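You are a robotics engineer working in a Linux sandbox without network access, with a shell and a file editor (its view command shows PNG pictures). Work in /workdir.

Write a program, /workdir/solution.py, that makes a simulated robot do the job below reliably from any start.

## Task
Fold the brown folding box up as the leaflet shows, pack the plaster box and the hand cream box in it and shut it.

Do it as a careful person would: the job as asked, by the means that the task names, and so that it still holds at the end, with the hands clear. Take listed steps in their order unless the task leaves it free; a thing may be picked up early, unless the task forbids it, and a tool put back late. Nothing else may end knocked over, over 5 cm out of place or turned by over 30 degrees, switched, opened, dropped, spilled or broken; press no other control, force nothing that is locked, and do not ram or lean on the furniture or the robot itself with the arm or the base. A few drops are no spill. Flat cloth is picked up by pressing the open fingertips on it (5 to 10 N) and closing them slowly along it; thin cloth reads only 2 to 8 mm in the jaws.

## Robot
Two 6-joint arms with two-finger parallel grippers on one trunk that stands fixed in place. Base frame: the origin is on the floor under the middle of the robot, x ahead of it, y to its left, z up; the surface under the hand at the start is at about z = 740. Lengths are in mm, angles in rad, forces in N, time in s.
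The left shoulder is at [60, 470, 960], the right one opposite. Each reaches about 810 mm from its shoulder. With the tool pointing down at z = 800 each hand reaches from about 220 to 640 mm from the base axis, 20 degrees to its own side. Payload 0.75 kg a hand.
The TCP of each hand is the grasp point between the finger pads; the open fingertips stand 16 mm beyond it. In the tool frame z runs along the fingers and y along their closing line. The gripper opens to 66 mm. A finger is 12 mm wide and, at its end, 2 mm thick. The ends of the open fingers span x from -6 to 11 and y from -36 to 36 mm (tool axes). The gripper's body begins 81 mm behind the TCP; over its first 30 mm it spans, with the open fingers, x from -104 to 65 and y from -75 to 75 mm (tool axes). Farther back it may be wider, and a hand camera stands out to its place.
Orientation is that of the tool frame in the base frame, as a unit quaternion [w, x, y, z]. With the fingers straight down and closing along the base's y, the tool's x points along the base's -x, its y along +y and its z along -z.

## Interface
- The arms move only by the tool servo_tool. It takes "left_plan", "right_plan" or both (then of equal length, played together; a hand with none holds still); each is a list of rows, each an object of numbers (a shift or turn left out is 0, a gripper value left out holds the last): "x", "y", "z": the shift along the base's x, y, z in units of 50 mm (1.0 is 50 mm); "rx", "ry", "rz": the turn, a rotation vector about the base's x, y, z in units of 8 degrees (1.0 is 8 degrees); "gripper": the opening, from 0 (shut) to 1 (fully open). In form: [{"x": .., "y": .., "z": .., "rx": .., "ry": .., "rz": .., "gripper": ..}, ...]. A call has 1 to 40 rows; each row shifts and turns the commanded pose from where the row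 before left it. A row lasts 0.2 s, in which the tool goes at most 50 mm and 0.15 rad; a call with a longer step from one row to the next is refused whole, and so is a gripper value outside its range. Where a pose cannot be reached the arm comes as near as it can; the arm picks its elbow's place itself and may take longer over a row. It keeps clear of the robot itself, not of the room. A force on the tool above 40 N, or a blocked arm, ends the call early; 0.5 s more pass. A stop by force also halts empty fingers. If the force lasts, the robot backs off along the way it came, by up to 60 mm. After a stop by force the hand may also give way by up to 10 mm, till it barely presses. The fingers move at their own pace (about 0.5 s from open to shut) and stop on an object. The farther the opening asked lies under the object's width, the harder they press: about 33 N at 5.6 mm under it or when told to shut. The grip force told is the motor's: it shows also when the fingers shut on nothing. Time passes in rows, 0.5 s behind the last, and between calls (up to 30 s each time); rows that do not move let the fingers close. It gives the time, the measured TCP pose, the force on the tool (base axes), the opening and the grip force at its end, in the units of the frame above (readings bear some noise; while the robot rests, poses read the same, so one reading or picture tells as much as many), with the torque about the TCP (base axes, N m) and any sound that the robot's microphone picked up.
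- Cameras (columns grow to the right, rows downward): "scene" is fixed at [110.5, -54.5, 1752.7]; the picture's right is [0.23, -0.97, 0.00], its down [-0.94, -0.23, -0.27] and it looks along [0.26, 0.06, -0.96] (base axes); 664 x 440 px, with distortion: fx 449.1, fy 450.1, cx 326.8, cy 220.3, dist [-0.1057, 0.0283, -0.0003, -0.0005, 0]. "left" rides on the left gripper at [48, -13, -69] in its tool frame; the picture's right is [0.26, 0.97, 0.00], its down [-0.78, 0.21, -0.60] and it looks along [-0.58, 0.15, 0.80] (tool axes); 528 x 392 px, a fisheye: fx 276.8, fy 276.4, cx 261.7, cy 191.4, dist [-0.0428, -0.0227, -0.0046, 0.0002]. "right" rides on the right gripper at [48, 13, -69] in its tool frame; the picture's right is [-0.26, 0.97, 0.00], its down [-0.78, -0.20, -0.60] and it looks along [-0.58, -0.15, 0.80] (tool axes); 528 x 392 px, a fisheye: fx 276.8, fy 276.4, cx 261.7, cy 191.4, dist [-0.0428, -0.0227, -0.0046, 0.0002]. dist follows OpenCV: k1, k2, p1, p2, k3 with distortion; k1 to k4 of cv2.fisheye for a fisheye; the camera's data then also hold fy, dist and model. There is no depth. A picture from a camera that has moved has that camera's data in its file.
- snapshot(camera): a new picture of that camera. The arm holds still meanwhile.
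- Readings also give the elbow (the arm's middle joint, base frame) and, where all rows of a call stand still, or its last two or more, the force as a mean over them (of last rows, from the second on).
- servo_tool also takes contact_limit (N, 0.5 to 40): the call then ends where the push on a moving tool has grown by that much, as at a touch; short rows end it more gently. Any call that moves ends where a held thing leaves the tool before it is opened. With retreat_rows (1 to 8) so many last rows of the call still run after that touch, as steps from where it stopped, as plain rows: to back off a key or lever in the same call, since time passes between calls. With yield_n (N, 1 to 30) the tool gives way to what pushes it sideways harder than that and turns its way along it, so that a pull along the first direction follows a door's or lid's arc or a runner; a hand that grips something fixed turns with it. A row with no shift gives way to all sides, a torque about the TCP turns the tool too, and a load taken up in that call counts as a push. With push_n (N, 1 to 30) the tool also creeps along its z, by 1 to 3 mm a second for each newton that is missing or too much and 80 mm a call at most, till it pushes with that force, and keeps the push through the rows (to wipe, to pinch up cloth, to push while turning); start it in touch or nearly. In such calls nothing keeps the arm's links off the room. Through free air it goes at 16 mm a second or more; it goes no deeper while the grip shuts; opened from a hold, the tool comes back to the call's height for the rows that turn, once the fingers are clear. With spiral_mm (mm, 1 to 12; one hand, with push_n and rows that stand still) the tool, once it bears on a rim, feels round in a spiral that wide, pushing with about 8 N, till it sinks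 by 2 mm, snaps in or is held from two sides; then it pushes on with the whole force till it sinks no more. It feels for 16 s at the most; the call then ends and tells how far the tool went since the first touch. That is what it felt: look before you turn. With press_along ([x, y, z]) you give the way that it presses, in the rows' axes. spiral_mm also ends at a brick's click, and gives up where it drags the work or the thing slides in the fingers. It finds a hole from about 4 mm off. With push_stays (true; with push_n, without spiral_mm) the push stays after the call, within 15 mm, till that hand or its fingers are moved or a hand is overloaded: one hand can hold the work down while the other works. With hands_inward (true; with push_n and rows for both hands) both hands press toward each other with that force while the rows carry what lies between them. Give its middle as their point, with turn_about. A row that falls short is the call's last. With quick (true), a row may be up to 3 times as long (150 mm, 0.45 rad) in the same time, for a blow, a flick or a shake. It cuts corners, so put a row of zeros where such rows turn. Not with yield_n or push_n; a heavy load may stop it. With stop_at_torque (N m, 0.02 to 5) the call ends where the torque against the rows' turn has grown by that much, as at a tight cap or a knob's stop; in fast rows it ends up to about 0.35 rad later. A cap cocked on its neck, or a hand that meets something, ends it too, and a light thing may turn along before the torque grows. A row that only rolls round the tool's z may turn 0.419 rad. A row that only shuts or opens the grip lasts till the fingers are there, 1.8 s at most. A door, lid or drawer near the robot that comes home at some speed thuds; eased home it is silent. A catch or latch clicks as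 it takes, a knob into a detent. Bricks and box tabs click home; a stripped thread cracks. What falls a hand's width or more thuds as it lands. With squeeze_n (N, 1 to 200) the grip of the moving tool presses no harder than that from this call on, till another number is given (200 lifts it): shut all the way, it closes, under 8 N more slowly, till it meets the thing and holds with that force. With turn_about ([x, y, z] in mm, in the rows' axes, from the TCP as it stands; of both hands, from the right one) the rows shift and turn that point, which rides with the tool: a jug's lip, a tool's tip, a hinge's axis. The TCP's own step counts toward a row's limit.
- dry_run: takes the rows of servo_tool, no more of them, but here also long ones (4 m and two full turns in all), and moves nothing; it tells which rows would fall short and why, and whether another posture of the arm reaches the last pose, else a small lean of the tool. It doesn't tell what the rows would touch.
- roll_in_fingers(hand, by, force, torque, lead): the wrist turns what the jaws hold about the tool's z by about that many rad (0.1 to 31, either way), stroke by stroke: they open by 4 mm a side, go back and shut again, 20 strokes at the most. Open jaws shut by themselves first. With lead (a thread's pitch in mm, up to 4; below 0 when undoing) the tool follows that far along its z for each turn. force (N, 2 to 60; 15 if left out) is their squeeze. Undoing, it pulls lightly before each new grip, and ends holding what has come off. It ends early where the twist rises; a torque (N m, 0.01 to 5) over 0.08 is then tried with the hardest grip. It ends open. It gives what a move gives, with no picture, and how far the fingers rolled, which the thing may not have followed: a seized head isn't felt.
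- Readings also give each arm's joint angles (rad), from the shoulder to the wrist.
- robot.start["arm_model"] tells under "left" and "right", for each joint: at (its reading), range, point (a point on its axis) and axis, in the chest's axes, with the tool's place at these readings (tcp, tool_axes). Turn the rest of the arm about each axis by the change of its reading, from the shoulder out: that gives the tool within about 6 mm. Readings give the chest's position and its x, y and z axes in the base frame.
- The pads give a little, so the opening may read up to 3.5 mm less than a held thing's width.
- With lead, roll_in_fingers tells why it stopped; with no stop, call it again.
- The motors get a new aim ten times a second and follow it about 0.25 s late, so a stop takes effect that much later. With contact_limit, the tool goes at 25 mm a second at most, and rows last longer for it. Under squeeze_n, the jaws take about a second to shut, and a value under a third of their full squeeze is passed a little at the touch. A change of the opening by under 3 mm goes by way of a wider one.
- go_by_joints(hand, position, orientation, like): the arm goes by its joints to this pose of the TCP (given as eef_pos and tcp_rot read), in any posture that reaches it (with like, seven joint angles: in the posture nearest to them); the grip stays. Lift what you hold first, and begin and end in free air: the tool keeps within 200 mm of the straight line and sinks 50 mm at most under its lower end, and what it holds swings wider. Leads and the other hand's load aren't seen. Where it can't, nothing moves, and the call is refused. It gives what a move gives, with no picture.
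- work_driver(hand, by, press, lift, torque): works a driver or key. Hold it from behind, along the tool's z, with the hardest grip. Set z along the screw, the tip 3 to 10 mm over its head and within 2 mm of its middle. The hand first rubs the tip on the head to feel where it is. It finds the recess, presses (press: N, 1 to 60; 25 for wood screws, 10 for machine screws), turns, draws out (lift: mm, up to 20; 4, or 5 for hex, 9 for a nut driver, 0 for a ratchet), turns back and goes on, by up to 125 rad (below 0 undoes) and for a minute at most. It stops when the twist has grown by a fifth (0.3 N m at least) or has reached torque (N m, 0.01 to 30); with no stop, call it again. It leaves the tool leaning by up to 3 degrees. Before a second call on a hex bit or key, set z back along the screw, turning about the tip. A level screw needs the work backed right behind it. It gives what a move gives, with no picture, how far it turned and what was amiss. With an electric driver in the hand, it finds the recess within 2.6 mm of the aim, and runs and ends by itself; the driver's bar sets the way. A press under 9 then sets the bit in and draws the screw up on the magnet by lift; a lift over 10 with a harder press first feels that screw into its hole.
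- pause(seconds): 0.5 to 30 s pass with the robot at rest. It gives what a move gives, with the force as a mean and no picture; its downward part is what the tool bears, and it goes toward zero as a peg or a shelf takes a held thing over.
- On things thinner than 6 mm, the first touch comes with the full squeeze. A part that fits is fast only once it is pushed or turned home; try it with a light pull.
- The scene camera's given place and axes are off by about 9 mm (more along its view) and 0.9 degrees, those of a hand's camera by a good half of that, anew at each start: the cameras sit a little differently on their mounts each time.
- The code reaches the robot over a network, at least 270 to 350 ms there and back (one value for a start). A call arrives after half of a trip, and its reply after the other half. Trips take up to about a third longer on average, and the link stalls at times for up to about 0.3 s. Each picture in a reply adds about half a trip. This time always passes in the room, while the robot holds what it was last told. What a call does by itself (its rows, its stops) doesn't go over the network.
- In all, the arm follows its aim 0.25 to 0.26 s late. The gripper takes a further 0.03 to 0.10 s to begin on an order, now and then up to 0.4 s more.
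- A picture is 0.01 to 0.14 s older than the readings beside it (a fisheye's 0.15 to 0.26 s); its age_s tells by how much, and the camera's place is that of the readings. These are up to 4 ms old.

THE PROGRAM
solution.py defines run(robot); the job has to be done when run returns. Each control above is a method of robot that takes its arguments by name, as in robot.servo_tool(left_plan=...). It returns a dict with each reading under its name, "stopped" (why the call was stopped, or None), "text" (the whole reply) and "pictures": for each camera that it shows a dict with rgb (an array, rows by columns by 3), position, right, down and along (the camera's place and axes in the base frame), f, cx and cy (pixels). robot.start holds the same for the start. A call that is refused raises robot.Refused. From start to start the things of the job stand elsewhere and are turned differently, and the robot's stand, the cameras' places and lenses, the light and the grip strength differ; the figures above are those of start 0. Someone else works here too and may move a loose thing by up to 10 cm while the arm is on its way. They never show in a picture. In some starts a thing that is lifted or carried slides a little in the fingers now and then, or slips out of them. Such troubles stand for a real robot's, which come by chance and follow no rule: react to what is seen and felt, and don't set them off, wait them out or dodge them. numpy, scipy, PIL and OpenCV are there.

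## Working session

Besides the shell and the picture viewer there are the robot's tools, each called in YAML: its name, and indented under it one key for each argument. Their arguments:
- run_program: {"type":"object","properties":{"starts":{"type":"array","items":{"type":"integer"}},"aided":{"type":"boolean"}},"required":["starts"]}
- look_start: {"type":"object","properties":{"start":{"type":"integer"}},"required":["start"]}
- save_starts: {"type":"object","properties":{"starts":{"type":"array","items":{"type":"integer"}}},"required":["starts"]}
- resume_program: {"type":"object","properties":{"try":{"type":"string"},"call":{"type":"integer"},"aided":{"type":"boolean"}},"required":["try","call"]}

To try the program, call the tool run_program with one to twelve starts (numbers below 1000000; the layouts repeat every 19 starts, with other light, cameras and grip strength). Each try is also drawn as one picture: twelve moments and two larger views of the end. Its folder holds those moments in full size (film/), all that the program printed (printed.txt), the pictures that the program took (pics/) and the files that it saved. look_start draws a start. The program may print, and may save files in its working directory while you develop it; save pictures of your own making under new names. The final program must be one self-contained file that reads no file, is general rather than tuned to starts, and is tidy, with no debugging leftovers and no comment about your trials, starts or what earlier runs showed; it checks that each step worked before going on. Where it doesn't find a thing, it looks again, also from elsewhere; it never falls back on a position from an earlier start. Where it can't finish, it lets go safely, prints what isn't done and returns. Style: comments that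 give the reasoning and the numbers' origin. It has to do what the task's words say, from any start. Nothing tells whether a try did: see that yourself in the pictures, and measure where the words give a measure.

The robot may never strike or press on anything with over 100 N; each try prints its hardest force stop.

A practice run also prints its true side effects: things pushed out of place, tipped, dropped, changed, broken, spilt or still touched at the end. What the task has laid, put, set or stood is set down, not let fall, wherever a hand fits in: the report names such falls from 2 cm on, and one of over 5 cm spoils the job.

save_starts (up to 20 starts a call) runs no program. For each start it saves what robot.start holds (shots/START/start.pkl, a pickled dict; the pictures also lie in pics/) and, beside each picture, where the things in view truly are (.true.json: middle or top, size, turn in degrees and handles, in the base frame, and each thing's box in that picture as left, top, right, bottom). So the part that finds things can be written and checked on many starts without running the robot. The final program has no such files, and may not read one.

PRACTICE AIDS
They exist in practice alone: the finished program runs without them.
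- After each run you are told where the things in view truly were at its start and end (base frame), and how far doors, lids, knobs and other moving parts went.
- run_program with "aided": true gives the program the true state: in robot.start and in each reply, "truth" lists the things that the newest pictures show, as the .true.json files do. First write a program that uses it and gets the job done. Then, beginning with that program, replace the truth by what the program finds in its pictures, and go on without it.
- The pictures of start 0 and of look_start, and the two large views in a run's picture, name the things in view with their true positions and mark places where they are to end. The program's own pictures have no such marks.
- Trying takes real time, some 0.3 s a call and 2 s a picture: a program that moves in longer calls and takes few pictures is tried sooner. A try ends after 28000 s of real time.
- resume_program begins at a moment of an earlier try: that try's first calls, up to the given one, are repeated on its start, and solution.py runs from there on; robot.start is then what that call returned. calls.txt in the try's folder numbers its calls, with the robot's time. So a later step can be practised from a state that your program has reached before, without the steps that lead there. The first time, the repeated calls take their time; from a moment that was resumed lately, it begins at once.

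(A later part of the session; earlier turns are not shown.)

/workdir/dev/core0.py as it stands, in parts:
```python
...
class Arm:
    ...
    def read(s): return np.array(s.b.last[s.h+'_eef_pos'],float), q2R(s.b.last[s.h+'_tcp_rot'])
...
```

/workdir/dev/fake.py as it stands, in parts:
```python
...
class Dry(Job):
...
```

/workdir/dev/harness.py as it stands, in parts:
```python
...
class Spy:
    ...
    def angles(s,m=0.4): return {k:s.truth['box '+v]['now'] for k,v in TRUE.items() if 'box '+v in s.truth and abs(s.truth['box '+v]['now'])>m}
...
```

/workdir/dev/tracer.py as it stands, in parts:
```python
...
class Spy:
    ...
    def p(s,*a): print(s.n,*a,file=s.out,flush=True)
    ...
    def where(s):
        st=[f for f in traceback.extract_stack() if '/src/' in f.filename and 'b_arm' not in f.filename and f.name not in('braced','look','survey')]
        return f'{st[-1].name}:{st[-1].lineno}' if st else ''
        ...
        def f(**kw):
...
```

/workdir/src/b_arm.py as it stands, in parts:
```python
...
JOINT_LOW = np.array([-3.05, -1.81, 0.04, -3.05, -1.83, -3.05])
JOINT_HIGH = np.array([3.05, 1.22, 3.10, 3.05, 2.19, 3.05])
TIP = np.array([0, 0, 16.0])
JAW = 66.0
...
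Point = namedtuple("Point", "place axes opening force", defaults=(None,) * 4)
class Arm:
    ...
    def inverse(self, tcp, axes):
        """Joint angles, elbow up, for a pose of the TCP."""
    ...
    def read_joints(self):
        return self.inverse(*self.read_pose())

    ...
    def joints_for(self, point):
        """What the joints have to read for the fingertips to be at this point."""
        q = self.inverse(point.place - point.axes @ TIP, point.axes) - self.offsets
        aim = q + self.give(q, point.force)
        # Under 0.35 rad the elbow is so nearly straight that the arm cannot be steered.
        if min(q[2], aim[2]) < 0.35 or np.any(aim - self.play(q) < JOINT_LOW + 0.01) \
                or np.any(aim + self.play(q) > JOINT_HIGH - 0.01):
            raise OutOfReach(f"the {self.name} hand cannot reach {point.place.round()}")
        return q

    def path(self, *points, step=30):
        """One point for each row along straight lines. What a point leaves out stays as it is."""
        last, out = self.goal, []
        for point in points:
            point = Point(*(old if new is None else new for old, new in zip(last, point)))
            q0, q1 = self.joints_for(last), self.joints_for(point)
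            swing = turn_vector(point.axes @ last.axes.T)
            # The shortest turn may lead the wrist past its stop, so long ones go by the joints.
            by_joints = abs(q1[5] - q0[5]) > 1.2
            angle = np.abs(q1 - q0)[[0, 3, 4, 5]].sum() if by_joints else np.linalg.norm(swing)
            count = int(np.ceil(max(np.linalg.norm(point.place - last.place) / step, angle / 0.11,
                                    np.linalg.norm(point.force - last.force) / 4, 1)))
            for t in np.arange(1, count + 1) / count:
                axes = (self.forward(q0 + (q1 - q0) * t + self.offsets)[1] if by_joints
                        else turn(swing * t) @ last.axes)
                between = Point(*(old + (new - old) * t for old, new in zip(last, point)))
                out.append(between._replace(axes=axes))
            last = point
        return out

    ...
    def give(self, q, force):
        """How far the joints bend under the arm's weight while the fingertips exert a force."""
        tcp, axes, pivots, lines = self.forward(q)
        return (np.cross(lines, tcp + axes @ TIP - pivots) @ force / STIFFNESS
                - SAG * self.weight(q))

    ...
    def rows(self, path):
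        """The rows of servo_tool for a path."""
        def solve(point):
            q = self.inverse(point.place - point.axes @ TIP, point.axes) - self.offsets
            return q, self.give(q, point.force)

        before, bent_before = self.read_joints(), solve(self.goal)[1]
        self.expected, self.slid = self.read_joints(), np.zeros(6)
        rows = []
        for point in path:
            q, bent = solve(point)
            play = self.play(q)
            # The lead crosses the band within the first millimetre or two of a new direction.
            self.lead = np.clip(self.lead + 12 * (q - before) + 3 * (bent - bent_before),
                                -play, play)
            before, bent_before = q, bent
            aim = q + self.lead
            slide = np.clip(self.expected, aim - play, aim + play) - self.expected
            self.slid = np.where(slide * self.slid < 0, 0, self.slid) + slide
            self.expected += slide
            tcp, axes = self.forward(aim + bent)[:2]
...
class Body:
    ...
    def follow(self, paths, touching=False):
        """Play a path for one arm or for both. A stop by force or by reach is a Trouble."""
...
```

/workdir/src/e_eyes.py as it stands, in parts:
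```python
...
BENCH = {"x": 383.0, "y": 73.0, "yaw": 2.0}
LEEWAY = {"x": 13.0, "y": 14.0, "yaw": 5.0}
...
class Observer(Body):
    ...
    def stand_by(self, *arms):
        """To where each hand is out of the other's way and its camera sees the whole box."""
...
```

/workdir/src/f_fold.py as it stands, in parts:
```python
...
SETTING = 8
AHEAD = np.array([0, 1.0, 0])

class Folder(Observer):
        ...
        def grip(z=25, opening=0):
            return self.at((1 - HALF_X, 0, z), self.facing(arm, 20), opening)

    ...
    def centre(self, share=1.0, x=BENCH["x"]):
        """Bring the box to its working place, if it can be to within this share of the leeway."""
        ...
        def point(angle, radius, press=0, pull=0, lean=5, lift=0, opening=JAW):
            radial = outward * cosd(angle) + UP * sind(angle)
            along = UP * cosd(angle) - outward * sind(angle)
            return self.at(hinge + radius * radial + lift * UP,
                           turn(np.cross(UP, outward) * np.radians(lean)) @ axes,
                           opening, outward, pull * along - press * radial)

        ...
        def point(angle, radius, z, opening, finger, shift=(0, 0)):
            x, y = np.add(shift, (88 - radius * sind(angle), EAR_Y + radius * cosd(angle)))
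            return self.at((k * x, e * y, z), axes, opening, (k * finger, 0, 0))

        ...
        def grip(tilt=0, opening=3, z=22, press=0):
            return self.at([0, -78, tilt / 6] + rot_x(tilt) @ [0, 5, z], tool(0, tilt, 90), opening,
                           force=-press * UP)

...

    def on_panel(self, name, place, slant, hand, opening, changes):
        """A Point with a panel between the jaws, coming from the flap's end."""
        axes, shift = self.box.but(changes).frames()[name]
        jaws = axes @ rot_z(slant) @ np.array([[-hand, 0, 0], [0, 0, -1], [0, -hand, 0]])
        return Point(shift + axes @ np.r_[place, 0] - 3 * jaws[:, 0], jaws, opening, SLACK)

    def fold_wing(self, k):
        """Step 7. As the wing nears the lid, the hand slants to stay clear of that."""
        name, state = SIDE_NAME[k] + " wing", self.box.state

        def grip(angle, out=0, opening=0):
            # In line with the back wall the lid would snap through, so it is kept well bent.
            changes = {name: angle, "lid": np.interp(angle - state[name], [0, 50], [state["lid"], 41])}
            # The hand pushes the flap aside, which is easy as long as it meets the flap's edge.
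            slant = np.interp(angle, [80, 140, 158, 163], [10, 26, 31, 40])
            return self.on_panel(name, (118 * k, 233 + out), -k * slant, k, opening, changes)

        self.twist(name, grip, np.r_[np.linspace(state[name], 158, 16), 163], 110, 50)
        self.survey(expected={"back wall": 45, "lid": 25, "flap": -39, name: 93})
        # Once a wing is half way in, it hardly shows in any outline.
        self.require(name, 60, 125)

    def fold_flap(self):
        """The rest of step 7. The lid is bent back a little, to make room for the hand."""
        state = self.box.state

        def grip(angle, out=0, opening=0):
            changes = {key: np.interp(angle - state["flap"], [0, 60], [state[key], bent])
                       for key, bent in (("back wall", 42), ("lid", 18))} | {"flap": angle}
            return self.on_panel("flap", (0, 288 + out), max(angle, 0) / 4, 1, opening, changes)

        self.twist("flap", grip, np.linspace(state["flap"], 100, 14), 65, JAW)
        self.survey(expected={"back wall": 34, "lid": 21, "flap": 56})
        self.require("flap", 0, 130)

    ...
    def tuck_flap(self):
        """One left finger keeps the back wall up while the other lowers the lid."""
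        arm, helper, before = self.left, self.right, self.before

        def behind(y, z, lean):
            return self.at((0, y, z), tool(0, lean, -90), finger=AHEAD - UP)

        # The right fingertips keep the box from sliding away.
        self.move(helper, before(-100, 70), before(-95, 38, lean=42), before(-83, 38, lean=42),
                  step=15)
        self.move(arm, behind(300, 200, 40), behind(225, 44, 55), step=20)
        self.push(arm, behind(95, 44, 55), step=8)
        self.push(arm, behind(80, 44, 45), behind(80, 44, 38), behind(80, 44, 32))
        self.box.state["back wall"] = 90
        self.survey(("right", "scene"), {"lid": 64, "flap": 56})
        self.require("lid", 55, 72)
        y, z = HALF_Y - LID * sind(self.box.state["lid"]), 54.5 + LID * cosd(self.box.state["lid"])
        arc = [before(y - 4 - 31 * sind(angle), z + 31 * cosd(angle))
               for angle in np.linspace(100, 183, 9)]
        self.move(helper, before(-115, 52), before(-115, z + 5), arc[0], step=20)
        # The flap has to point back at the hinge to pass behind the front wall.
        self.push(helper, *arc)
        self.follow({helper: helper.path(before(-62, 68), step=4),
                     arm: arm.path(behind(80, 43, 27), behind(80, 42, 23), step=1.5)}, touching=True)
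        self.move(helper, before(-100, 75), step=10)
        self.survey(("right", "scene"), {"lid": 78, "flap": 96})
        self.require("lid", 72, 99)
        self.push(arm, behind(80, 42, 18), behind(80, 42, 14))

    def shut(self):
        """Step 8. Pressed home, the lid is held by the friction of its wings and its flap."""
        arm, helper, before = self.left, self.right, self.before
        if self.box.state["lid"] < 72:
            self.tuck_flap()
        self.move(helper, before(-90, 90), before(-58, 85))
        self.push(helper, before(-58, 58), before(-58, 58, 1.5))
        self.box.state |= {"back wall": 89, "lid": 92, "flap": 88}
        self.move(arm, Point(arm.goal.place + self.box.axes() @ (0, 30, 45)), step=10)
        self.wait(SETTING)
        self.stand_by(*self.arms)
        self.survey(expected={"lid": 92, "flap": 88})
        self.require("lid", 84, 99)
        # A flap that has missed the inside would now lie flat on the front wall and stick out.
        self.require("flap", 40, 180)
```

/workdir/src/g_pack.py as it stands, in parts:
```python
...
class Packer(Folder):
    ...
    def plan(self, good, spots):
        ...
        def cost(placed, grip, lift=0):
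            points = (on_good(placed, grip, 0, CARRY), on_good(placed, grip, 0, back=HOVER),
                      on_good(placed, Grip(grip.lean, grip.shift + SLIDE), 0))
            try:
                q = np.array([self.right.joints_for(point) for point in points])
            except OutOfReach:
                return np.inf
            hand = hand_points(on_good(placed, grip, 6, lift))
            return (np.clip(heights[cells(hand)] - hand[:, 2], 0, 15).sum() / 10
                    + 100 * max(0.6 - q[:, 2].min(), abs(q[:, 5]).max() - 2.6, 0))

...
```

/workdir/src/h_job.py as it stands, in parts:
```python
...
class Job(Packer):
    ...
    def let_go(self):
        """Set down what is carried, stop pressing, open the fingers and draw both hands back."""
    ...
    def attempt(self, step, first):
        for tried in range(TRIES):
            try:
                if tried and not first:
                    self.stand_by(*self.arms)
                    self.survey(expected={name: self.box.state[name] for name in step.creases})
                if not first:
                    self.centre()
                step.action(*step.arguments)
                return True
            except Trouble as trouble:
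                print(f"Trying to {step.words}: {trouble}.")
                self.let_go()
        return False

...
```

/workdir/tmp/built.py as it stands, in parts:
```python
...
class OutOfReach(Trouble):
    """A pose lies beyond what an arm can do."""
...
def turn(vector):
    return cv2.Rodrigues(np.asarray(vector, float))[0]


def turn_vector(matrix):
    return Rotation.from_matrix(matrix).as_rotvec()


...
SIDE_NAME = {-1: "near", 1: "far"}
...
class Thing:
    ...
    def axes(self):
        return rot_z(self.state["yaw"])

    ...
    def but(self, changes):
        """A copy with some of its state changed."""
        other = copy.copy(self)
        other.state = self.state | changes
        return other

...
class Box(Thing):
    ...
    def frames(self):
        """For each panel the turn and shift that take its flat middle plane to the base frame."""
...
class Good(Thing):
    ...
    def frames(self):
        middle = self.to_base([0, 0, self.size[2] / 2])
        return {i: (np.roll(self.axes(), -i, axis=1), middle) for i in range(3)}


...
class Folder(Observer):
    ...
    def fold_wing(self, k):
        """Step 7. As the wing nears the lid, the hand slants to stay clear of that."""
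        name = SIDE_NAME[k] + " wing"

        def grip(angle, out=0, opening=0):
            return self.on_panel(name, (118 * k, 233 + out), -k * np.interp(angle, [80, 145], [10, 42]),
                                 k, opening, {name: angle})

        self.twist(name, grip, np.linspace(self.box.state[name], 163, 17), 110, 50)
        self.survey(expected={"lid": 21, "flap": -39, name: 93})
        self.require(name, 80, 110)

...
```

```bash
cd /workdir; ls dev; grep -h " off " runs/0[6-9]*/log.txt | awk 'NR%2==0' | sed 's/.*off//' | tail -45
```

```text
__pycache__
base0.py
build
cams.py
clear.py
core0.py
exp_back.txt
exp_head.txt
exp_main.py
exp_side.py
exp_track.txt
fake.py
fr
harness.py
kin0.py
last.sh
lay.py
lf
lg
lights.py
packed.py
plot.py
probe.py
res
sheet.py
sm
src_old
steps0.py
steps1.py
steps2.py
steps3.py
t1.py
t10.py
t11.py
t12.py
t13.py
t14.py
t15.py
t16.py
t17.py
t18.py
t19.py
t2.py
t3.py
t4.py
t5.py
t6.py
t7.py
t8.py
t9.py
tracer.py
vis0.py
 [ 2.1  0.5 -0.5 -4.1 -1.6  1.9] [ 0.2  0.5  0.2 -2.9  0.5 -4.1]
 [ 0.1 -0.2  0.1  0.8 -0.2  2.5] [-0.6 -0.3  0.3  0.5  2.2 -2.6]
 [-0.5 -0.2  0.3  0.9  0.6 -1.8] [ 1.4  0.1 -0.2 -3.4  0.   3.4]
 [-1.3  0.  -0.1  3.2  2.  -2.1] [ 0.7  0.1 -0.1 -1.8  1.  -1.1]
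 [ 0.4  0.6 -0.5 -1.2  1.6  0.2] [ 0.9  0.4 -0.2 -3.1  1.2 -0. ]
 [ 1.  -0.2  0.4 -2.1  0.7  2.4] [ 0.4  0.2  0.  -1.2  0.9 -2.8]
 [ 0.7  0.2 -0.4 -0.3 -1.5 -1. ] [ 1.7  0.4 -0.1 -5.6 -0.4 -0.4]
 [-0.8 -0.1  0.1  3.6 -2.4  1.8] [-1.4 -0.1 -0.2  1.5  1.   1.3]
 [ 0.3 -0.2 -0.2  0.3  0.5  0.6] [ 0.6  0.1  0.  -2.6  0.7  0.4]
 [ 0.1 -0.7  0.5 -0.  -0.4  1.5] [ 0.8  0.4 -0.1 -1.8 -1.5 -0.7]
 [ 1.9  0.6 -0.6 -2.7 -2.3 -2.1] [-1.3  0.1 -0.2  0.4  3.6 -0.5]
 [ 0.5 -0.2 -0.1  0.2 -0.8  2.2] [-1.8  0.1 -0.2  3.1  1.7  0.2]
 [ 0.7  0.3 -0.4 -3.5  0.7  0.8] [-0.3 -0.2 -0.3  2.6 -0.4  1.1]
 [ 1.   0.4 -0.9 -2.   0.9  0.9] [ 0.8  0.4 -0.  -2.9 -0.1 -1.4]
 [-0.1  0.1 -0.2  0.1  0.9 -0. ] [ 0.5 -0.2  0.5 -1.3 -0.1 -0.8]
 [ 0.5 -0.1 -0.4  0.6 -1.8  2.8] [-1.1  0.  -0.1  1.1  1.1 -2.1]
 [-0.7 -0.3  0.1  2.2 -0.8  2.9] [-1.4 -0.3  0.2  3.1  0.6  0.3]
 [ 0.1  0.1  0.   0.7 -3.  -2.7] [-2.5 -0.1 -0.3  5.5  0.7 -1.6]
 [-0.7  0.1  0.1  0.9  1.8 -2.8] [ 1.2  0.3  0.  -2.1 -0.7 -0.4]
 [-0.  -0.5  0.4 -0.  -0.4  1.4] [ 0.9  0.4 -0.3 -1.8 -1.5 -0.9]
 [ 0.1  0.   0.1  0.7 -3.  -2.7] [-2.5 -0.2 -0.3  5.4  0.6 -1.5]
 [ 2.2  0.4 -0.5 -4.  -1.6  2.8] [ 0.2  0.5  0.2 -3.   0.5 -4.7]
 [-1.5  0.1 -0.1  3.3  2.  -2. ] [ 0.7  0.1 -0.2 -1.8  1.  -0.7]
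 [ 0.4  0.4 -0.4 -1.2  1.5  0.5] [ 0.8  0.2  0.  -3.   1.1  0. ]
 [ 0.9 -0.1  0.3 -2.1  0.7  1.8] [ 0.5  0.1  0.1 -1.2  0.9 -2.9]
 [ 0.1 -0.1  0.2  0.7 -0.2  1.7] [-0.5 -0.3  0.4  0.6  2.2 -2.1]
 [ 0.   0.1 -0.3  0.1  1.  -0.9] [ 0.5 -0.3  0.6 -1.2 -0.1 -1. ]
 [-0.5 -0.3  0.4  0.9  0.6 -2.5] [ 1.3  0.1 -0.1 -3.4  0.   3.3]
 [-0.  -0.7  0.6  0.  -0.4  1. ] [ 0.9  0.1  0.1 -1.8 -1.6 -1.5]
 [-0.5 -0.3  0.4  0.9  0.6 -1.9] [ 1.5  0.1 -0.1 -3.4  0.   3.5]
 [ 0.1  0.3 -0.5 -1.   1.6  0.4] [ 0.7  0.6 -0.5 -3.1  1.2 -0.4]
 [-0.8 -0.2  0.2  0.9  0.7 -2.9] [ 1.2  0.1 -0.2 -3.4 -0.1  3.6]
 [-0.7 -0.1 -0.2  2.2 -0.6  2.6] [-1.5  0.  -0.2  3.   0.7 -0. ]
 [-0.7  0.1 -0.3  2.1 -0.6  2.6] [-1.4  0.2 -0.5  3.   0.8  0.3]
 [-1.7 -0.  -0.1  3.3  2.  -1.9] [ 0.6  0.2 -0.4 -1.9  1.  -0.9]
 [-0.1  0.  -0.5  0.1  1.  -0.4] [ 0.2  0.1  0.1 -1.4 -0.1 -1.3]
 [ 0.5 -0.5  0.2  0.7 -1.9  2.9] [-0.8 -0.  -0.1  1.   1.  -1.8]
 [ 1.8  0.3 -0.4 -2.7 -2.3 -2.3] [-1.4  0.1 -0.2  0.3  3.5  0.2]
```

```bash
cd /workdir; tail -32 runs/093_start310/calls.txt | cut -c1-200; cat dev/res; cat tmp/sol_full.py
```

```text
294 763.9 s servo_tool
295 772.7 s pause
296 776.0 s servo_tool
297 777.0 s servo_tool
298 778.6 s servo_tool
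299 782.8 s servo_tool
300 783.1 s snapshot
301 783.6 s snapshot
302 784.1 s snapshot
303 788.2 s servo_tool
304 788.5 s snapshot
305 789.0 s snapshot
306 789.5 s snapshot
307 792.6 s servo_tool
308 794.1 s servo_tool
309 801.6 s servo_tool
310 810.4 s pause
311 813.7 s servo_tool
312 815.2 s servo_tool
313 816.8 s servo_tool
314 818.4 s servo_tool
315 821.0 s servo_tool
316 822.2 s servo_tool
317 823.3 s servo_tool
318 826.1 s servo_tool
319 827.8 s servo_tool
320 828.9 s servo_tool
321 831.7 s servo_tool
322 832.8 s servo_tool
323 833.9 s servo_tool
324 836.8 s servo_tool
325 842.5 s servo_tool
#!/bin/bash
# res run n first last
(cat /workdir/tmp/sol_res.py; echo "RUN,N,FIRST,LASTSTEP='$1',$2,$3,$4; MAXT[0]=${5:-1}") > /workdir/solution.py
import sys; sys.path.insert(0,'/workdir/dev')
from tracer import *
def run(robot):
    spy=Spy(robot); spy.guard(lambda:Traced(spy).go())
```

```bash
cd /workdir; cat dev/fake.py; cat tmp/sol_res.py
```

```text
"""dev: reach/clearance check of all steps with a perfect robot"""
from tracer import *
class Dry(Job):
    def __init__(s,pose,offs=None):
        r=pickle.load(open('/workdir/shots/0/start.pkl','rb')); s.left,s.right=Arm('left',r),Arm('right',r); s.arms=(s.left,s.right); s.box=Box(); s.box.state|=pose; s.notes={}; s.carrying=False
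        for i,a in enumerate(s.arms):
            a.pose=lambda a=a:(a.goal.place,a.goal.axes); a.width=lambda:5
            if offs is not None: a.offsets=offs[i]
    heard=property(lambda s:'click click',lambda s,v:None)
    def wait(s,t): pass
    def survey(s,cameras=None,expected=None): s.box.state|=expected or {}
    def follow(s,paths,touching=False,**k):
        w=Spy.where(None); n=max(map(len,paths.values()))
        for i in range(n):
            for a,p in paths.items():
                g=p[min(i,len(p)-1)]; q0=a.inverse(a.goal.place-a.goal.axes@TIP,a.goal.axes); a.goal=g; q=a.inverse(g.place-g.axes@TIP,g.axes)
                if q[2]<0.5: s.notes[w+' elbow']=min(s.notes.get(w+' elbow',9),round(float(q[2]),2))
                if abs(q-q0).max()>0.35: s.notes[w+' jump']=round(float(abs(q-q0).max()),2)
                if abs(q[5])>2.9: s.notes[w+' roll']=round(float(q[5]),2)
                if q[4]>2.05 or q[4]<.2: s.notes[w+' pitch']=round(float(q[4]),2)
            if s.near and (i%3==0 or i==n-1):
                c=clearance(*s.left.goal[:3],*s.right.goal[:3])
                if c[0]<12: s.notes[w+' near']=min(s.notes.get(w+' near',(99,)),c)
def dry(pose,near=False,offs=None):
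    s=Dry(pose,offs); s.near=near; s.stand_by(*s.arms); bad=[]
    for f,*a in ((s.raise_side,-1),(s.raise_side,1),(s.fold_ear,1,1),(s.fold_ear,-1,1),(s.fold_ear,-1,-1),(s.fold_ear,1,-1),(s.fold_front,),(s.raise_back,),(s.fold_wing,-1),(s.fold_wing,1),(s.fold_flap,),(s.stand_by,s.right),(s.shut,)):
        try: f(*a)
        except Trouble as e: bad.append(([f'{t.name}:{t.lineno}' for t in traceback.extract_tb(e.__traceback__) if 'f_fold' in t.filename],a,str(e)[4:9]))
    return bad,s.notes
if __name__=='__main__':
    print(dry(BENCH,True))
    for k,d in (('x',12),('x',-12),('y',14),('y',-14),('y',-25),('yaw',6),('yaw',-6)): print(k,d,dry(BENCH|{k:BENCH[k]+d})[0])
import sys; sys.path[:0]=['/workdir/dev']
from tracer import *
def run(robot):
    spy=Spy(robot); spy.guard(lambda:spy.load(RUN,N).go(FIRST,LASTSTEP))
```

```bash
cd /workdir/dev; cat > mc.py <<'E'
from fake import *
import collections, multiprocessing, b_arm
rng=None
def survey(s,cameras=None,expected=None):
    e=dict(expected or {})
    for k in e:
        if k in('back wall','lid') and e[k]<60: e[k]+=rng.normal(0,2.5)
        if k=='flap' and e[k]<0: e[k]+=rng.normal(0,5)
    s.box.state|=e
    for k in BENCH: s.box.state[k]=s.pose0[k]+rng.normal(0,.15*LEEWAY[k])
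Dry.survey=survey; Dry.require=lambda *a:None
def one(seed):
    global rng; rng=np.random.default_rng(seed)
    pose={k:BENCH[k]+LEEWAY[k]*rng.uniform(-1,1) for k in BENCH}; offs=np.radians(rng.normal(0,1,(2,6))*[1.2,.35,.35,2.6,1.6,2.2])
    s=Dry(pose,offs); s.pose0=pose; s.near=False; s.stand_by(*s.arms); bad=[]; last={}
    for a in s.arms:
        def jf(p,a=a,f=a.joints_for): last['q']=a.inverse(p.place-p.axes@TIP,p.axes)-a.offsets; return f(p)
        a.joints_for=jf
        if hasattr(a,'eased'):
            def ez(p,a=a,f=a.eased):
                r=f(p); d=np.degrees(np.linalg.norm(turn_vector(r.axes@p.axes.T)))
                if d>.01: w=Spy.where(None)+' eased'; s.notes[w]=max(s.notes.get(w,0),round(d,1))
                return r
            a.eased=ez
    for f,*a in ((s.raise_side,-1),(s.raise_side,1),(s.fold_ear,1,1),(s.fold_ear,-1,1),(s.fold_ear,-1,-1),(s.fold_ear,1,-1),(s.fold_front,),(s.raise_back,),(s.fold_wing,-1),(s.fold_wing,1),(s.fold_flap,),(s.stand_by,s.right),(s.shut,)):
        try: f(*a)
        except Trouble as e:
            q=last['q']; j=int(np.argmin(np.minimum(q-np.maximum(JOINT_LOW,[-9,-9,.35,-9,-9,-9]),JOINT_HIGH-q)))
            bad.append((' '.join(f'{t.name}:{t.lineno}' for t in traceback.extract_tb(e.__traceback__) if 'f_fold' in t.filename),str(a),str(e)[4:9],j)); break
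    return bad,s.notes
if __name__=='__main__':
    R=multiprocessing.Pool(8).map(one,range(int(sys.argv[1])))
    for k,n in collections.Counter(b for r in R for b in r[0]).most_common(): print(n,k)
    N=collections.defaultdict(list)
    for r in R:
        for k,v in r[1].items(): N[k].append(v)
    for k,v in sorted(N.items()): print(k,len(v),min(v),max(v))
E
time OMP_NUM_THREADS=1 python3 mc.py 400
```

```text
394 ('fold_front:296 raise_front:213', '[]', 'finge', 1)
4 ('raise_side:126 loosen_side:109 hold:69', '[-1]', 'right', 1)
1 ('raise_side:126 loosen_side:111 pry:98 braced:73', '[1]', 'left ', 1)
1 ('raise_side:127 hold:67', '[-1]', 'right', 1)
pry:97 elbow 6 0.42 0.49
pry:97 jump 79 0.35 0.51
pry:97 roll 5 2.9 2.91
pry:98 roll 5 2.9 2.9
real	1m31.893s
user	2m59.178s
sys	0m1.088s
```

```bash
cd /workdir/dev; nproc; sed -i "s/^    s.box.state|=e$/    if e.get('wall top')==10: e['wall top']=15\n    s.box.state|=e/" mc.py; sed -i "s/q=last\['q'\]; j=.*/q=last['q']; j=str(q.round(1))/" mc.py; time OMP_NUM_THREADS=1 python3 mc.py 300
```

```text
2
3 ('fold_wing:386 twist:367', '[1]', 'left ', '[ 0.8  0.9  0.2 -0.3  2.1 -1.1]')
3 ('fold_wing:386 twist:366', '[1]', 'left ', '[ 0.8  1.   0.2 -0.3  2.1 -1.1]')
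3 ('fold_wing:386 twist:366', '[1]', 'left ', '[ 0.8  1.   0.2 -0.3  2.2 -1. ]')
2 ('fold_wing:386 twist:367', '[1]', 'left ', '[ 0.8  0.9  0.3 -0.3  2.1 -1. ]')
2 ('fold_wing:386 twist:367', '[1]', 'left ', '[ 0.7  0.9  0.2 -0.2  2.1 -1.1]')
2 ('fold_wing:386 twist:367', '[1]', 'left ', '[ 0.8  0.9  0.2 -0.3  2.1 -1. ]')
2 ('fold_wing:386 twist:367', '[1]', 'left ', '[ 0.8  0.9  0.3 -0.2  2.1 -1.1]')
2 ('fold_wing:386 twist:367', '[1]', 'left ', '[ 0.8  0.9  0.2 -0.2  2.2 -1.2]')
1 ('fold_wing:386 twist:359', '[1]', 'left ', '[ 0.7  1.1  0.2 -0.1  2.  -0.3]')
1 ('fold_wing:386 twist:366', '[1]', 'left ', '[ 0.8  1.   0.2 -0.3  2.1 -1. ]')
1 ('fold_wing:386 twist:353', '[-1]', 'left ', '[ 0.4 -0.5  2.4  0.5  0.9 -3.1]')
1 ('fold_wing:386 twist:366', '[1]', 'left ', '[ 0.9  1.   0.2 -0.3  2.2 -1.2]')
1 ('fold_wing:386 twist:366', '[1]', 'left ', '[ 0.8  0.9  0.4 -0.3  2.1 -1. ]')
1 ('fold_wing:386 twist:367', '[1]', 'left ', '[ 0.8  0.9  0.2 -0.2  2.2 -1. ]')
1 ('raise_side:126 loosen_side:111 pry:98 braced:73', '[1]', 'left ', '[0.7 1.2 0.5 0.1 1.4 2.2]')
1 ('fold_wing:386 twist:367', '[1]', 'left ', '[ 0.8  0.9  0.3 -0.3  2.1 -1.1]')
1 ('fold_wing:386 twist:366', '[1]', 'left ', '[ 0.8  1.   0.2 -0.4  2.2 -1.1]')
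1 ('fold_wing:386 twist:359', '[1]', 'left ', '[ 0.6  1.1  0.2 -0.1  2.  -0.1]')
1 ('fold_wing:386 twist:355', '[-1]', 'left ', '[ 0.3 -0.5  2.4  0.6  0.9 -3.1]')
1 ('fold_wing:386 twist:366', '[1]', 'left ', '[ 0.7  1.   0.2 -0.3  2.1 -1. ]')
1 ('fold_wing:386 twist:367', '[1]', 'left ', '[ 0.8  0.9  0.2 -0.2  2.1 -1.1]')
1 ('fold_wing:386 twist:355', '[-1]', 'left ', '[ 0.6 -0.2  2.6  0.8  0.5  3.1]')
1 ('fold_wing:386 twist:367', '[1]', 'left ', '[ 0.7  0.9  0.2 -0.3  2.1 -1.1]')
1 ('fold_wing:386 twist:366', '[1]', 'left ', '[ 0.7  1.   0.2 -0.2  2.2 -0.9]')
1 ('fold_wing:386 twist:367', '[1]', 'left ', '[ 0.8  0.9  0.2 -0.3  2.2 -1.1]')
1 ('raise_side:126 loosen_side:109 hold:69', '[-1]', 'right', '[0.9 1.2 0.7 0.4 0.9 2.1]')
1 ('fold_wing:386 twist:355', '[-1]', 'left ', '[ 0.3 -0.5  2.4  0.5  0.9 -3.1]')
1 ('fold_wing:386 twist:367', '[1]', 'left ', '[ 0.8  0.9  0.2 -0.3  2.2 -1. ]')
1 ('raise_side:126 loosen_side:109 hold:69', '[-1]', 'right', '[0.9 1.2 0.7 0.4 1.  2.1]')
1 ('fold_wing:386 twist:366', '[1]', 'left ', '[ 0.8  0.9  0.3 -0.2  2.1 -1.1]')
1 ('fold_wing:386 twist:366', '[1]', 'left ', '[ 0.8  0.9  0.4 -0.3  2.1 -1.1]')
pry:97 elbow 6 0.42 0.49
pry:97 jump 68 0.35 0.51
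pry:97 roll 4 2.9 2.91
pry:98 roll 4 2.9 2.9
stand_by:63 elbow 22 0.36 0.5
stand_by:63 pitch 11 2.05 2.09
twist:353 roll 1 -2.93 -2.93
twist:355 elbow 1 0.45 0.45
twist:359 elbow 3 0.37 0.5
twist:359 jump 1 0.41 0.41
twist:359 pitch 5 2.05 2.11
twist:364 pitch 2 2.06 2.09
twist:366 elbow 16 0.35 0.5
twist:366 pitch 2 2.06 2.07
real	1m41.220s
user	3m17.522s
sys	0m1.090s
```

```bash
cd /workdir; cat > dev/sub.py <<'E'
def sub(f,a,b):
    f='/workdir/'+f; t=open(f).read(); assert t.count(a)==1,(f,a,t.count(a)); open(f,'w').write(t.replace(a,b))
E
cd dev; python3 - <<'E'
from sub import sub
f='src/b_arm.py'
sub(f,'''        q = self.inverse(point.place - point.axes @ TIP, point.axes) - self.offsets
        aim = q + self.give(q, point.force)
        # Under 0.35 rad the elbow is so nearly straight that the arm cannot be steered.
        if min(q[2], aim[2]) < 0.35 or np.any(aim - self.play(q) < JOINT_LOW + 0.01) \\
                or np.any(aim + self.play(q) > JOINT_HIGH - 0.01):
            raise OutOfReach(f"the {self.name} hand cannot reach {point.place.round()}")
        return q
''','''        return self.inverse(point.place - point.axes @ TIP, point.axes) - self.offsets

    def reaches(self, point):
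        q = self.joints_for(point)
        aim, margin = q + self.give(q, point.force), self.play(q) + 0.01
        # Under 0.4 rad the elbow is so nearly straight that the arm cannot be steered.
        return (min(q[2], aim[2]) > 0.4 and np.all(aim > JOINT_LOW + margin)
                and np.all(aim < JOINT_HIGH - margin))

    def eased(self, point):
        """The point itself or, at the edge of the reach, the same with the hand turned a little."""
        for angle, axis in itertools.product(np.linspace(0, 0.2, 6), np.r_[np.eye(3), -np.eye(3)]):
            near = point._replace(axes=point.axes @ turn(angle * axis))
            if self.reaches(near):
                return near
        raise OutOfReach(f"the {self.name} hand cannot reach {point.place.round()}")
''')
sub(f,'''            point = Point(*(old if new is None else new for old, new in zip(last, point)))
''','''            point = self.eased(Point(*(old if new is None else new for old, new in zip(last, point))))
''')
sub(f,'''        def solve(point):
            q = self.inverse(point.place - point.axes @ TIP, point.axes) - self.offsets
            return q, self.give(q, point.force)

        before, bent_before = self.read_joints(), solve(self.goal)[1]
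''','''        before, bent_before = self.read_joints(), self.give(self.joints_for(self.goal), self.goal.force)
''')
sub(f,'''            q, bent = solve(point)
            play = self.play(q)
''','''            q = self.joints_for(point)
            bent, play = self.give(q, point.force), self.play(q)
''')
sub('src/g_pack.py','''            try:
                q = np.array([self.right.joints_for(point) for point in points])
            except OutOfReach:
                return np.inf
''','''            if not all(map(self.right.reaches, points)):
                return np.inf
            q = np.array([self.right.joints_for(point) for point in points])
''')
E
time OMP_NUM_THREADS=1 python3 mc.py 300
```

```text
fold_ear:191 eased 1 2.3 2.3
hold:69 eased 2 2.3 2.3
hold_front:309 elbow 1 0.49 0.49
lock_front:284 elbow 2 0.49 0.5
pry:97 elbow 6 0.42 0.49
pry:97 jump 68 0.35 0.51
pry:97 roll 4 2.9 2.91
pry:98 eased 1 2.3 2.3
pry:98 roll 4 2.9 2.9
raise_back:324 elbow 1 0.49 0.49
raise_back:335 elbow 1 0.49 0.49
stand_by:62 eased 41 2.3 4.6
stand_by:63 elbow 44 0.41 0.5
stand_by:63 pitch 7 2.05 2.07
twist:353 eased 1 2.3 2.3
twist:353 roll 2 -2.98 -2.93
twist:355 eased 3 2.3 2.3
twist:355 elbow 1 0.45 0.45
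twist:355 roll 4 -3.0 3.05
twist:356 roll 3 -3.0 3.05
twist:359 eased 5 2.3 4.6
twist:359 elbow 5 0.43 0.5
twist:359 jump 1 0.41 0.41
twist:359 pitch 5 2.05 2.11
twist:359 roll 4 -3.0 2.95
twist:364 pitch 2 2.06 2.09
twist:366 eased 19 2.3 9.2
twist:366 elbow 23 0.41 0.5
twist:366 pitch 1 2.06 2.06
real	1m22.026s
user	2m40.231s
sys	0m1.088s
```

```bash
cd /workdir/dev; cat > t20.py <<'E'
from fake import *
np.set_printoptions(precision=2)
def show(pose,ch={}):
    s=Dry(pose); s.near=False; s.box.state|={'back wall':45,'lid':27}|ch
    o=[]
    def twist(name,grip,angles,approach,opening):
        a=s.left; o.append([a.joints_for(grip(x,out)) for x,out in((angles[0],approach),(angles[0],0),(angles[0]+10,0),(163,0),(99,0),(99,approach))])
    s.twist=twist; s.require=lambda *a:None
    st=dict(s.box.state); s.fold_wing(-1); s.box.state|=st; s.fold_wing(1); o=np.array(o)
    print(pose,ch,'near roll',o[0,:3,5],'far elbow',o[1,:,2],'pitch',o[1,3:,4])
show(BENCH)
for k in BENCH:
    for d in(-1,1): show(BENCH|{k:BENCH[k]+d*LEEWAY[k]})
for d in(-6,6): show(BENCH,{'back wall':45+d})
E
python3 t20.py | sed "s/'//g"; grep -h "back [0-9]*/[0-9]*~" runs/09*/log.txt | sed -E 's/.*back ([0-9]+\/[0-9]+)~[0-9]+ lid ([0-9]+\/[0-9]+).*/\1,\2/' | tr '\n' ' '
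```

```text
{x: 383.0, y: 73.0, yaw: 2.0} {} near roll [-2.33 -2.27 -1.95] far elbow [1.12 1.27 1.19 1.87 1.12 0.84] pitch [0.87 1.46 1.79]
{x: 370.0, y: 73.0, yaw: 2.0} {} near roll [-2.28 -2.2  -1.9 ] far elbow [1.2  1.34 1.27 1.9  1.19 0.93] pitch [0.88 1.44 1.75]
{x: 396.0, y: 73.0, yaw: 2.0} {} near roll [-2.38 -2.32 -2.  ] far elbow [1.03 1.19 1.11 1.84 1.05 0.74] pitch [0.86 1.49 1.83]
{x: 383.0, y: 59.0, yaw: 2.0} {} near roll [-2.28 -2.21 -1.91] far elbow [1.09 1.24 1.15 1.82 1.05 0.75] pitch [0.89 1.5  1.83]
{x: 383.0, y: 87.0, yaw: 2.0} {} near roll [-2.38 -2.32 -2.  ] far elbow [1.14 1.3  1.23 1.92 1.19 0.92] pitch [0.84 1.43 1.75]
{x: 383.0, y: 73.0, yaw: -3.0} {} near roll [-2.56 -2.53 -2.17] far elbow [0.93 1.12 1.04 1.88 1.07 0.77] pitch [0.8  1.47 1.8 ]
{x: 383.0, y: 73.0, yaw: 7.0} {} near roll [-2.09 -1.99 -1.74] far elbow [1.27 1.4  1.32 1.86 1.17 0.91] pitch [0.94 1.45 1.77]
{x: 383.0, y: 73.0, yaw: 2.0} {back wall: 39} near roll [-2.57 -2.58 -2.16] far elbow [1.25 1.37 1.3  1.98 1.29 1.1 ] pitch [0.72 1.31 1.61]
{x: 383.0, y: 73.0, yaw: 2.0} {back wall: 51} near roll [-2.17 -2.09 -1.83] far elbow [0.93 1.15 1.05 1.75 0.92 0.36] pitch [1.   1.62 2.07]grep: runs/09*/log.txt: No such file or directory
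```

```bash
cd /workdir; for f in runs/084*/log.txt runs/091*/log.txt; do grep -h "back [0-9]*/[0-9]*~" $f | sed -E 's/.*back ([0-9]+\/[0-9]+)~[0-9]+ lid ([0-9]+\/[0-9]+).*/\1,\2/' | tr '\n' ' '; echo; done
```

```text
48/46,25/26 47/46,26/26 45/45,26/26 44/45,27/26 45/45,26/26 45/45,26/26 41/39,19/22 
49/47,26/27 48/47,27/27 47/46,25/27 46/46,27/27 46/45,26/26 45/45,27/26 41/38,19/24 
49/47,26/27 47/47,27/27 45/46,26/26 45/46,27/26 46/46,27/27 46/46,26/27 40/38,20/24 39/38,23/24 38/38,26/24 39/34,19/24 
49/47,26/27 49/47,26/27 46/46,26/27 44/46,29/27 46/46,27/27 45/46,28/27 37/38,26/24 
50/47,24/26 48/47,26/26 46/45,25/26 46/45,24/26 46/46,25/26 46/46,25/26 40/38,22/24 
48/47,25/26 47/47,26/26 45/45,25/25 44/45,26/25 45/46,26/25 46/46,24/25 38/38,24/24 
47/46,26/26 46/46,28/26 45/45,26/26 45/45,26/26 46/46,26/26 46/46,26/26 39/39,23/23 
49/47,24/26 48/47,25/26 48/45,22/26 46/45,25/26 45/45,26/26 46/45,24/26 40/38,21/24 
48/47,26/27 46/47,27/27 46/46,26/26 48/46,24/26 46/46,26/26 47/46,24/26 42/38,21/25 
45/46,28/26 45/46,28/26 44/46,27/26 43/46,28/26 43/45,27/26 43/45,27/26 37/39,25/23 
52/47,24/26 49/47,26/26 46/45,25/26 46/45,25/26 45/44,25/26 44/44,25/26 41/38,19/24 
48/47,26/26 47/47,26/26 45/45,25/26 46/45,25/26 43/44,26/25 43/44,26/25 42/39,19/23 
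50/47,24/26 49/47,25/26 45/45,26/26 45/45,26/26 45/46,25/26 47/45,24/26 38/38,24/24 
50/47,24/26 49/47,25/26 46/45,25/26 46/45,25/26 47/46,25/26 47/46,24/26 39/37,23/24 
47/46,27/27 46/46,27/27 45/46,27/26 44/46,28/26 45/45,27/26 45/45,27/26 39/39,24/23 
53/47,24/27 54/45,14/26 47/45,24/26 47/45,23/26 46/44,24/26 45/44,24/26 37/37,26/25 87/87,82/82 
50/47,24/27 49/47,26/27 46/45,25/26 47/45,24/26 45/45,25/26 47/45,23/26 39/38,24/25 
49/47,27/27 45/45,27/26 46/46,26/27 46/46,26/27 46/45,26/26 44/45,27/26 40/40,22/21 
```

```bash
cd /workdir/dev; python3 - <<'E'
from sub import sub
f='src/f_fold.py'
sub(f,'''    def on_panel(self, name, place, slant, hand, opening, changes):
        """A Point with a panel between the jaws, coming from the flap's end."""
        axes, shift = self.box.but(changes).frames()[name]
''','''    def on_panel(self, name, angle, bent, place, slant, hand, opening):
        """A Point with a panel between the jaws, coming from the flap's end.

        Early in the panel's turn, the back wall and the lid are brought to the angles `bent`.
        """
        state = self.box.state
        changes = {key: np.interp(angle - state[name], [0, 55], [state[key], value])
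                   for key, value in zip(("back wall", "lid"), bent)}
        axes, shift = self.box.but(changes | {name: angle}).frames()[name]
''')
sub(f,'''            # In line with the back wall the lid would snap through, so it is kept well bent.
            changes = {name: angle, "lid": np.interp(angle - state[name], [0, 50], [state["lid"], 41])}
''','')
sub(f,'''            return self.on_panel(name, (118 * k, 233 + out), -k * slant, k, opening, changes)
''','''            # In line with the back wall the lid would snap through, so it is kept well bent.
            return self.on_panel(name, angle, (45.5, 41), (118 * k, 233 + out), -k * slant, k, opening)
''')
sub(f,'''        state = self.box.state

        def grip(angle, out=0, opening=0):
            changes = {key: np.interp(angle - state["flap"], [0, 60], [state[key], bent])
                       for key, bent in (("back wall", 42), ("lid", 18))} | {"flap": angle}
            return self.on_panel("flap", (0, 288 + out), max(angle, 0) / 4, 1, opening, changes)

        self.twist("flap", grip, np.linspace(state["flap"], 100, 14), 65, JAW)
''','''        def grip(angle, out=0, opening=0):
            return self.on_panel("flap", angle, (42, 18), (0, 288 + out), max(angle, 0) / 4, 1, opening)

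        self.twist("flap", grip, np.linspace(self.box.state["flap"], 100, 14), 65, JAW)
''')
sub(f,'''        name, state = SIDE_NAME[k] + " wing", self.box.state
''','''        name = SIDE_NAME[k] + " wing"
''')
sub(f,'''np.linspace(state[name], 158, 16)''','''np.linspace(self.box.state[name], 158, 16)''')
sub('dev/mc.py','''        if k in('back wall','lid') and e[k]<60: e[k]+=rng.normal(0,2.5)
''','''        if k=='back wall' and e[k]>40: d=rng.normal(1,2.5); e[k]=45.5+d; e['lid']=26-1.2*d+rng.normal(0,1)
''')
# recovery check
sub('dev/mc.py','''    for f,*a in ((s.raise''','''    follow=s.follow
    def probing(paths,touching=False):
        follow(paths,touching)
        if s.busy or seed%6: return
        s.busy=True; w=Spy.where(None); keep=[a.goal for a in s.arms]; notes=s.notes; s.notes={}
        s.let_go()
        for a,g in zip(s.arms,keep):
            if np.linalg.norm(a.goal.place-g.place)<80: notes[w+' NO RETREAT '+a.name]=1
        try: s.stand_by(*s.arms)
        except Trouble as e: notes[w+' STUCK'+str(e)[3:9]]=1
        for a,g in zip(s.arms,keep): a.goal=g
        s.notes=notes; s.busy=False
    s.busy=False; s.follow=probing
    for f,*a in ((s.raise''')
E
time OMP_NUM_THREADS=1 python3 mc.py 240
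```

```text
hold:69 eased 1 2.3 2.3
hold_front:309 elbow 1 0.49 0.49
lock_front:284 elbow 1 0.5 0.5
pry:97 elbow 5 0.42 0.48
pry:97 jump 55 0.35 0.51
pry:97 roll 3 2.9 2.91
pry:98 eased 1 2.3 2.3
pry:98 roll 3 2.9 2.9
raise_back:324 elbow 1 0.49 0.49
raise_back:335 elbow 1 0.49 0.49
stand_by:62 eased 1 2.3 2.3
stand_by:63 elbow 8 0.43 0.5
twist:366 NO RETREAT left 6 1 1
real	1m47.996s
user	3m29.051s
sys	0m1.451s
```

```bash
cd /workdir/dev; python3 - <<'E'
from sub import sub
f='src/f_fold.py'
sub(f,'''AHEAD = np''','''# From this angle of the lid on, its flap and wings reach into the box and hold it.
TUCKED = 72
AHEAD = np''')
sub(f,'"lid", 55, 72)','"lid", 55, TUCKED)')
sub(f,'"lid", 72, 99)','"lid", TUCKED, 99)')
sub(f,'["lid"] < 72','["lid"] < TUCKED')
sub('src/h_job.py','''                if not first:
                    self.centre()''','''                if not first and self.box.state["lid"] < TUCKED:
                    self.centre()''')
E
cd ..; cp tmp/sol_full.py solution.py
```

```text
(no output)
```

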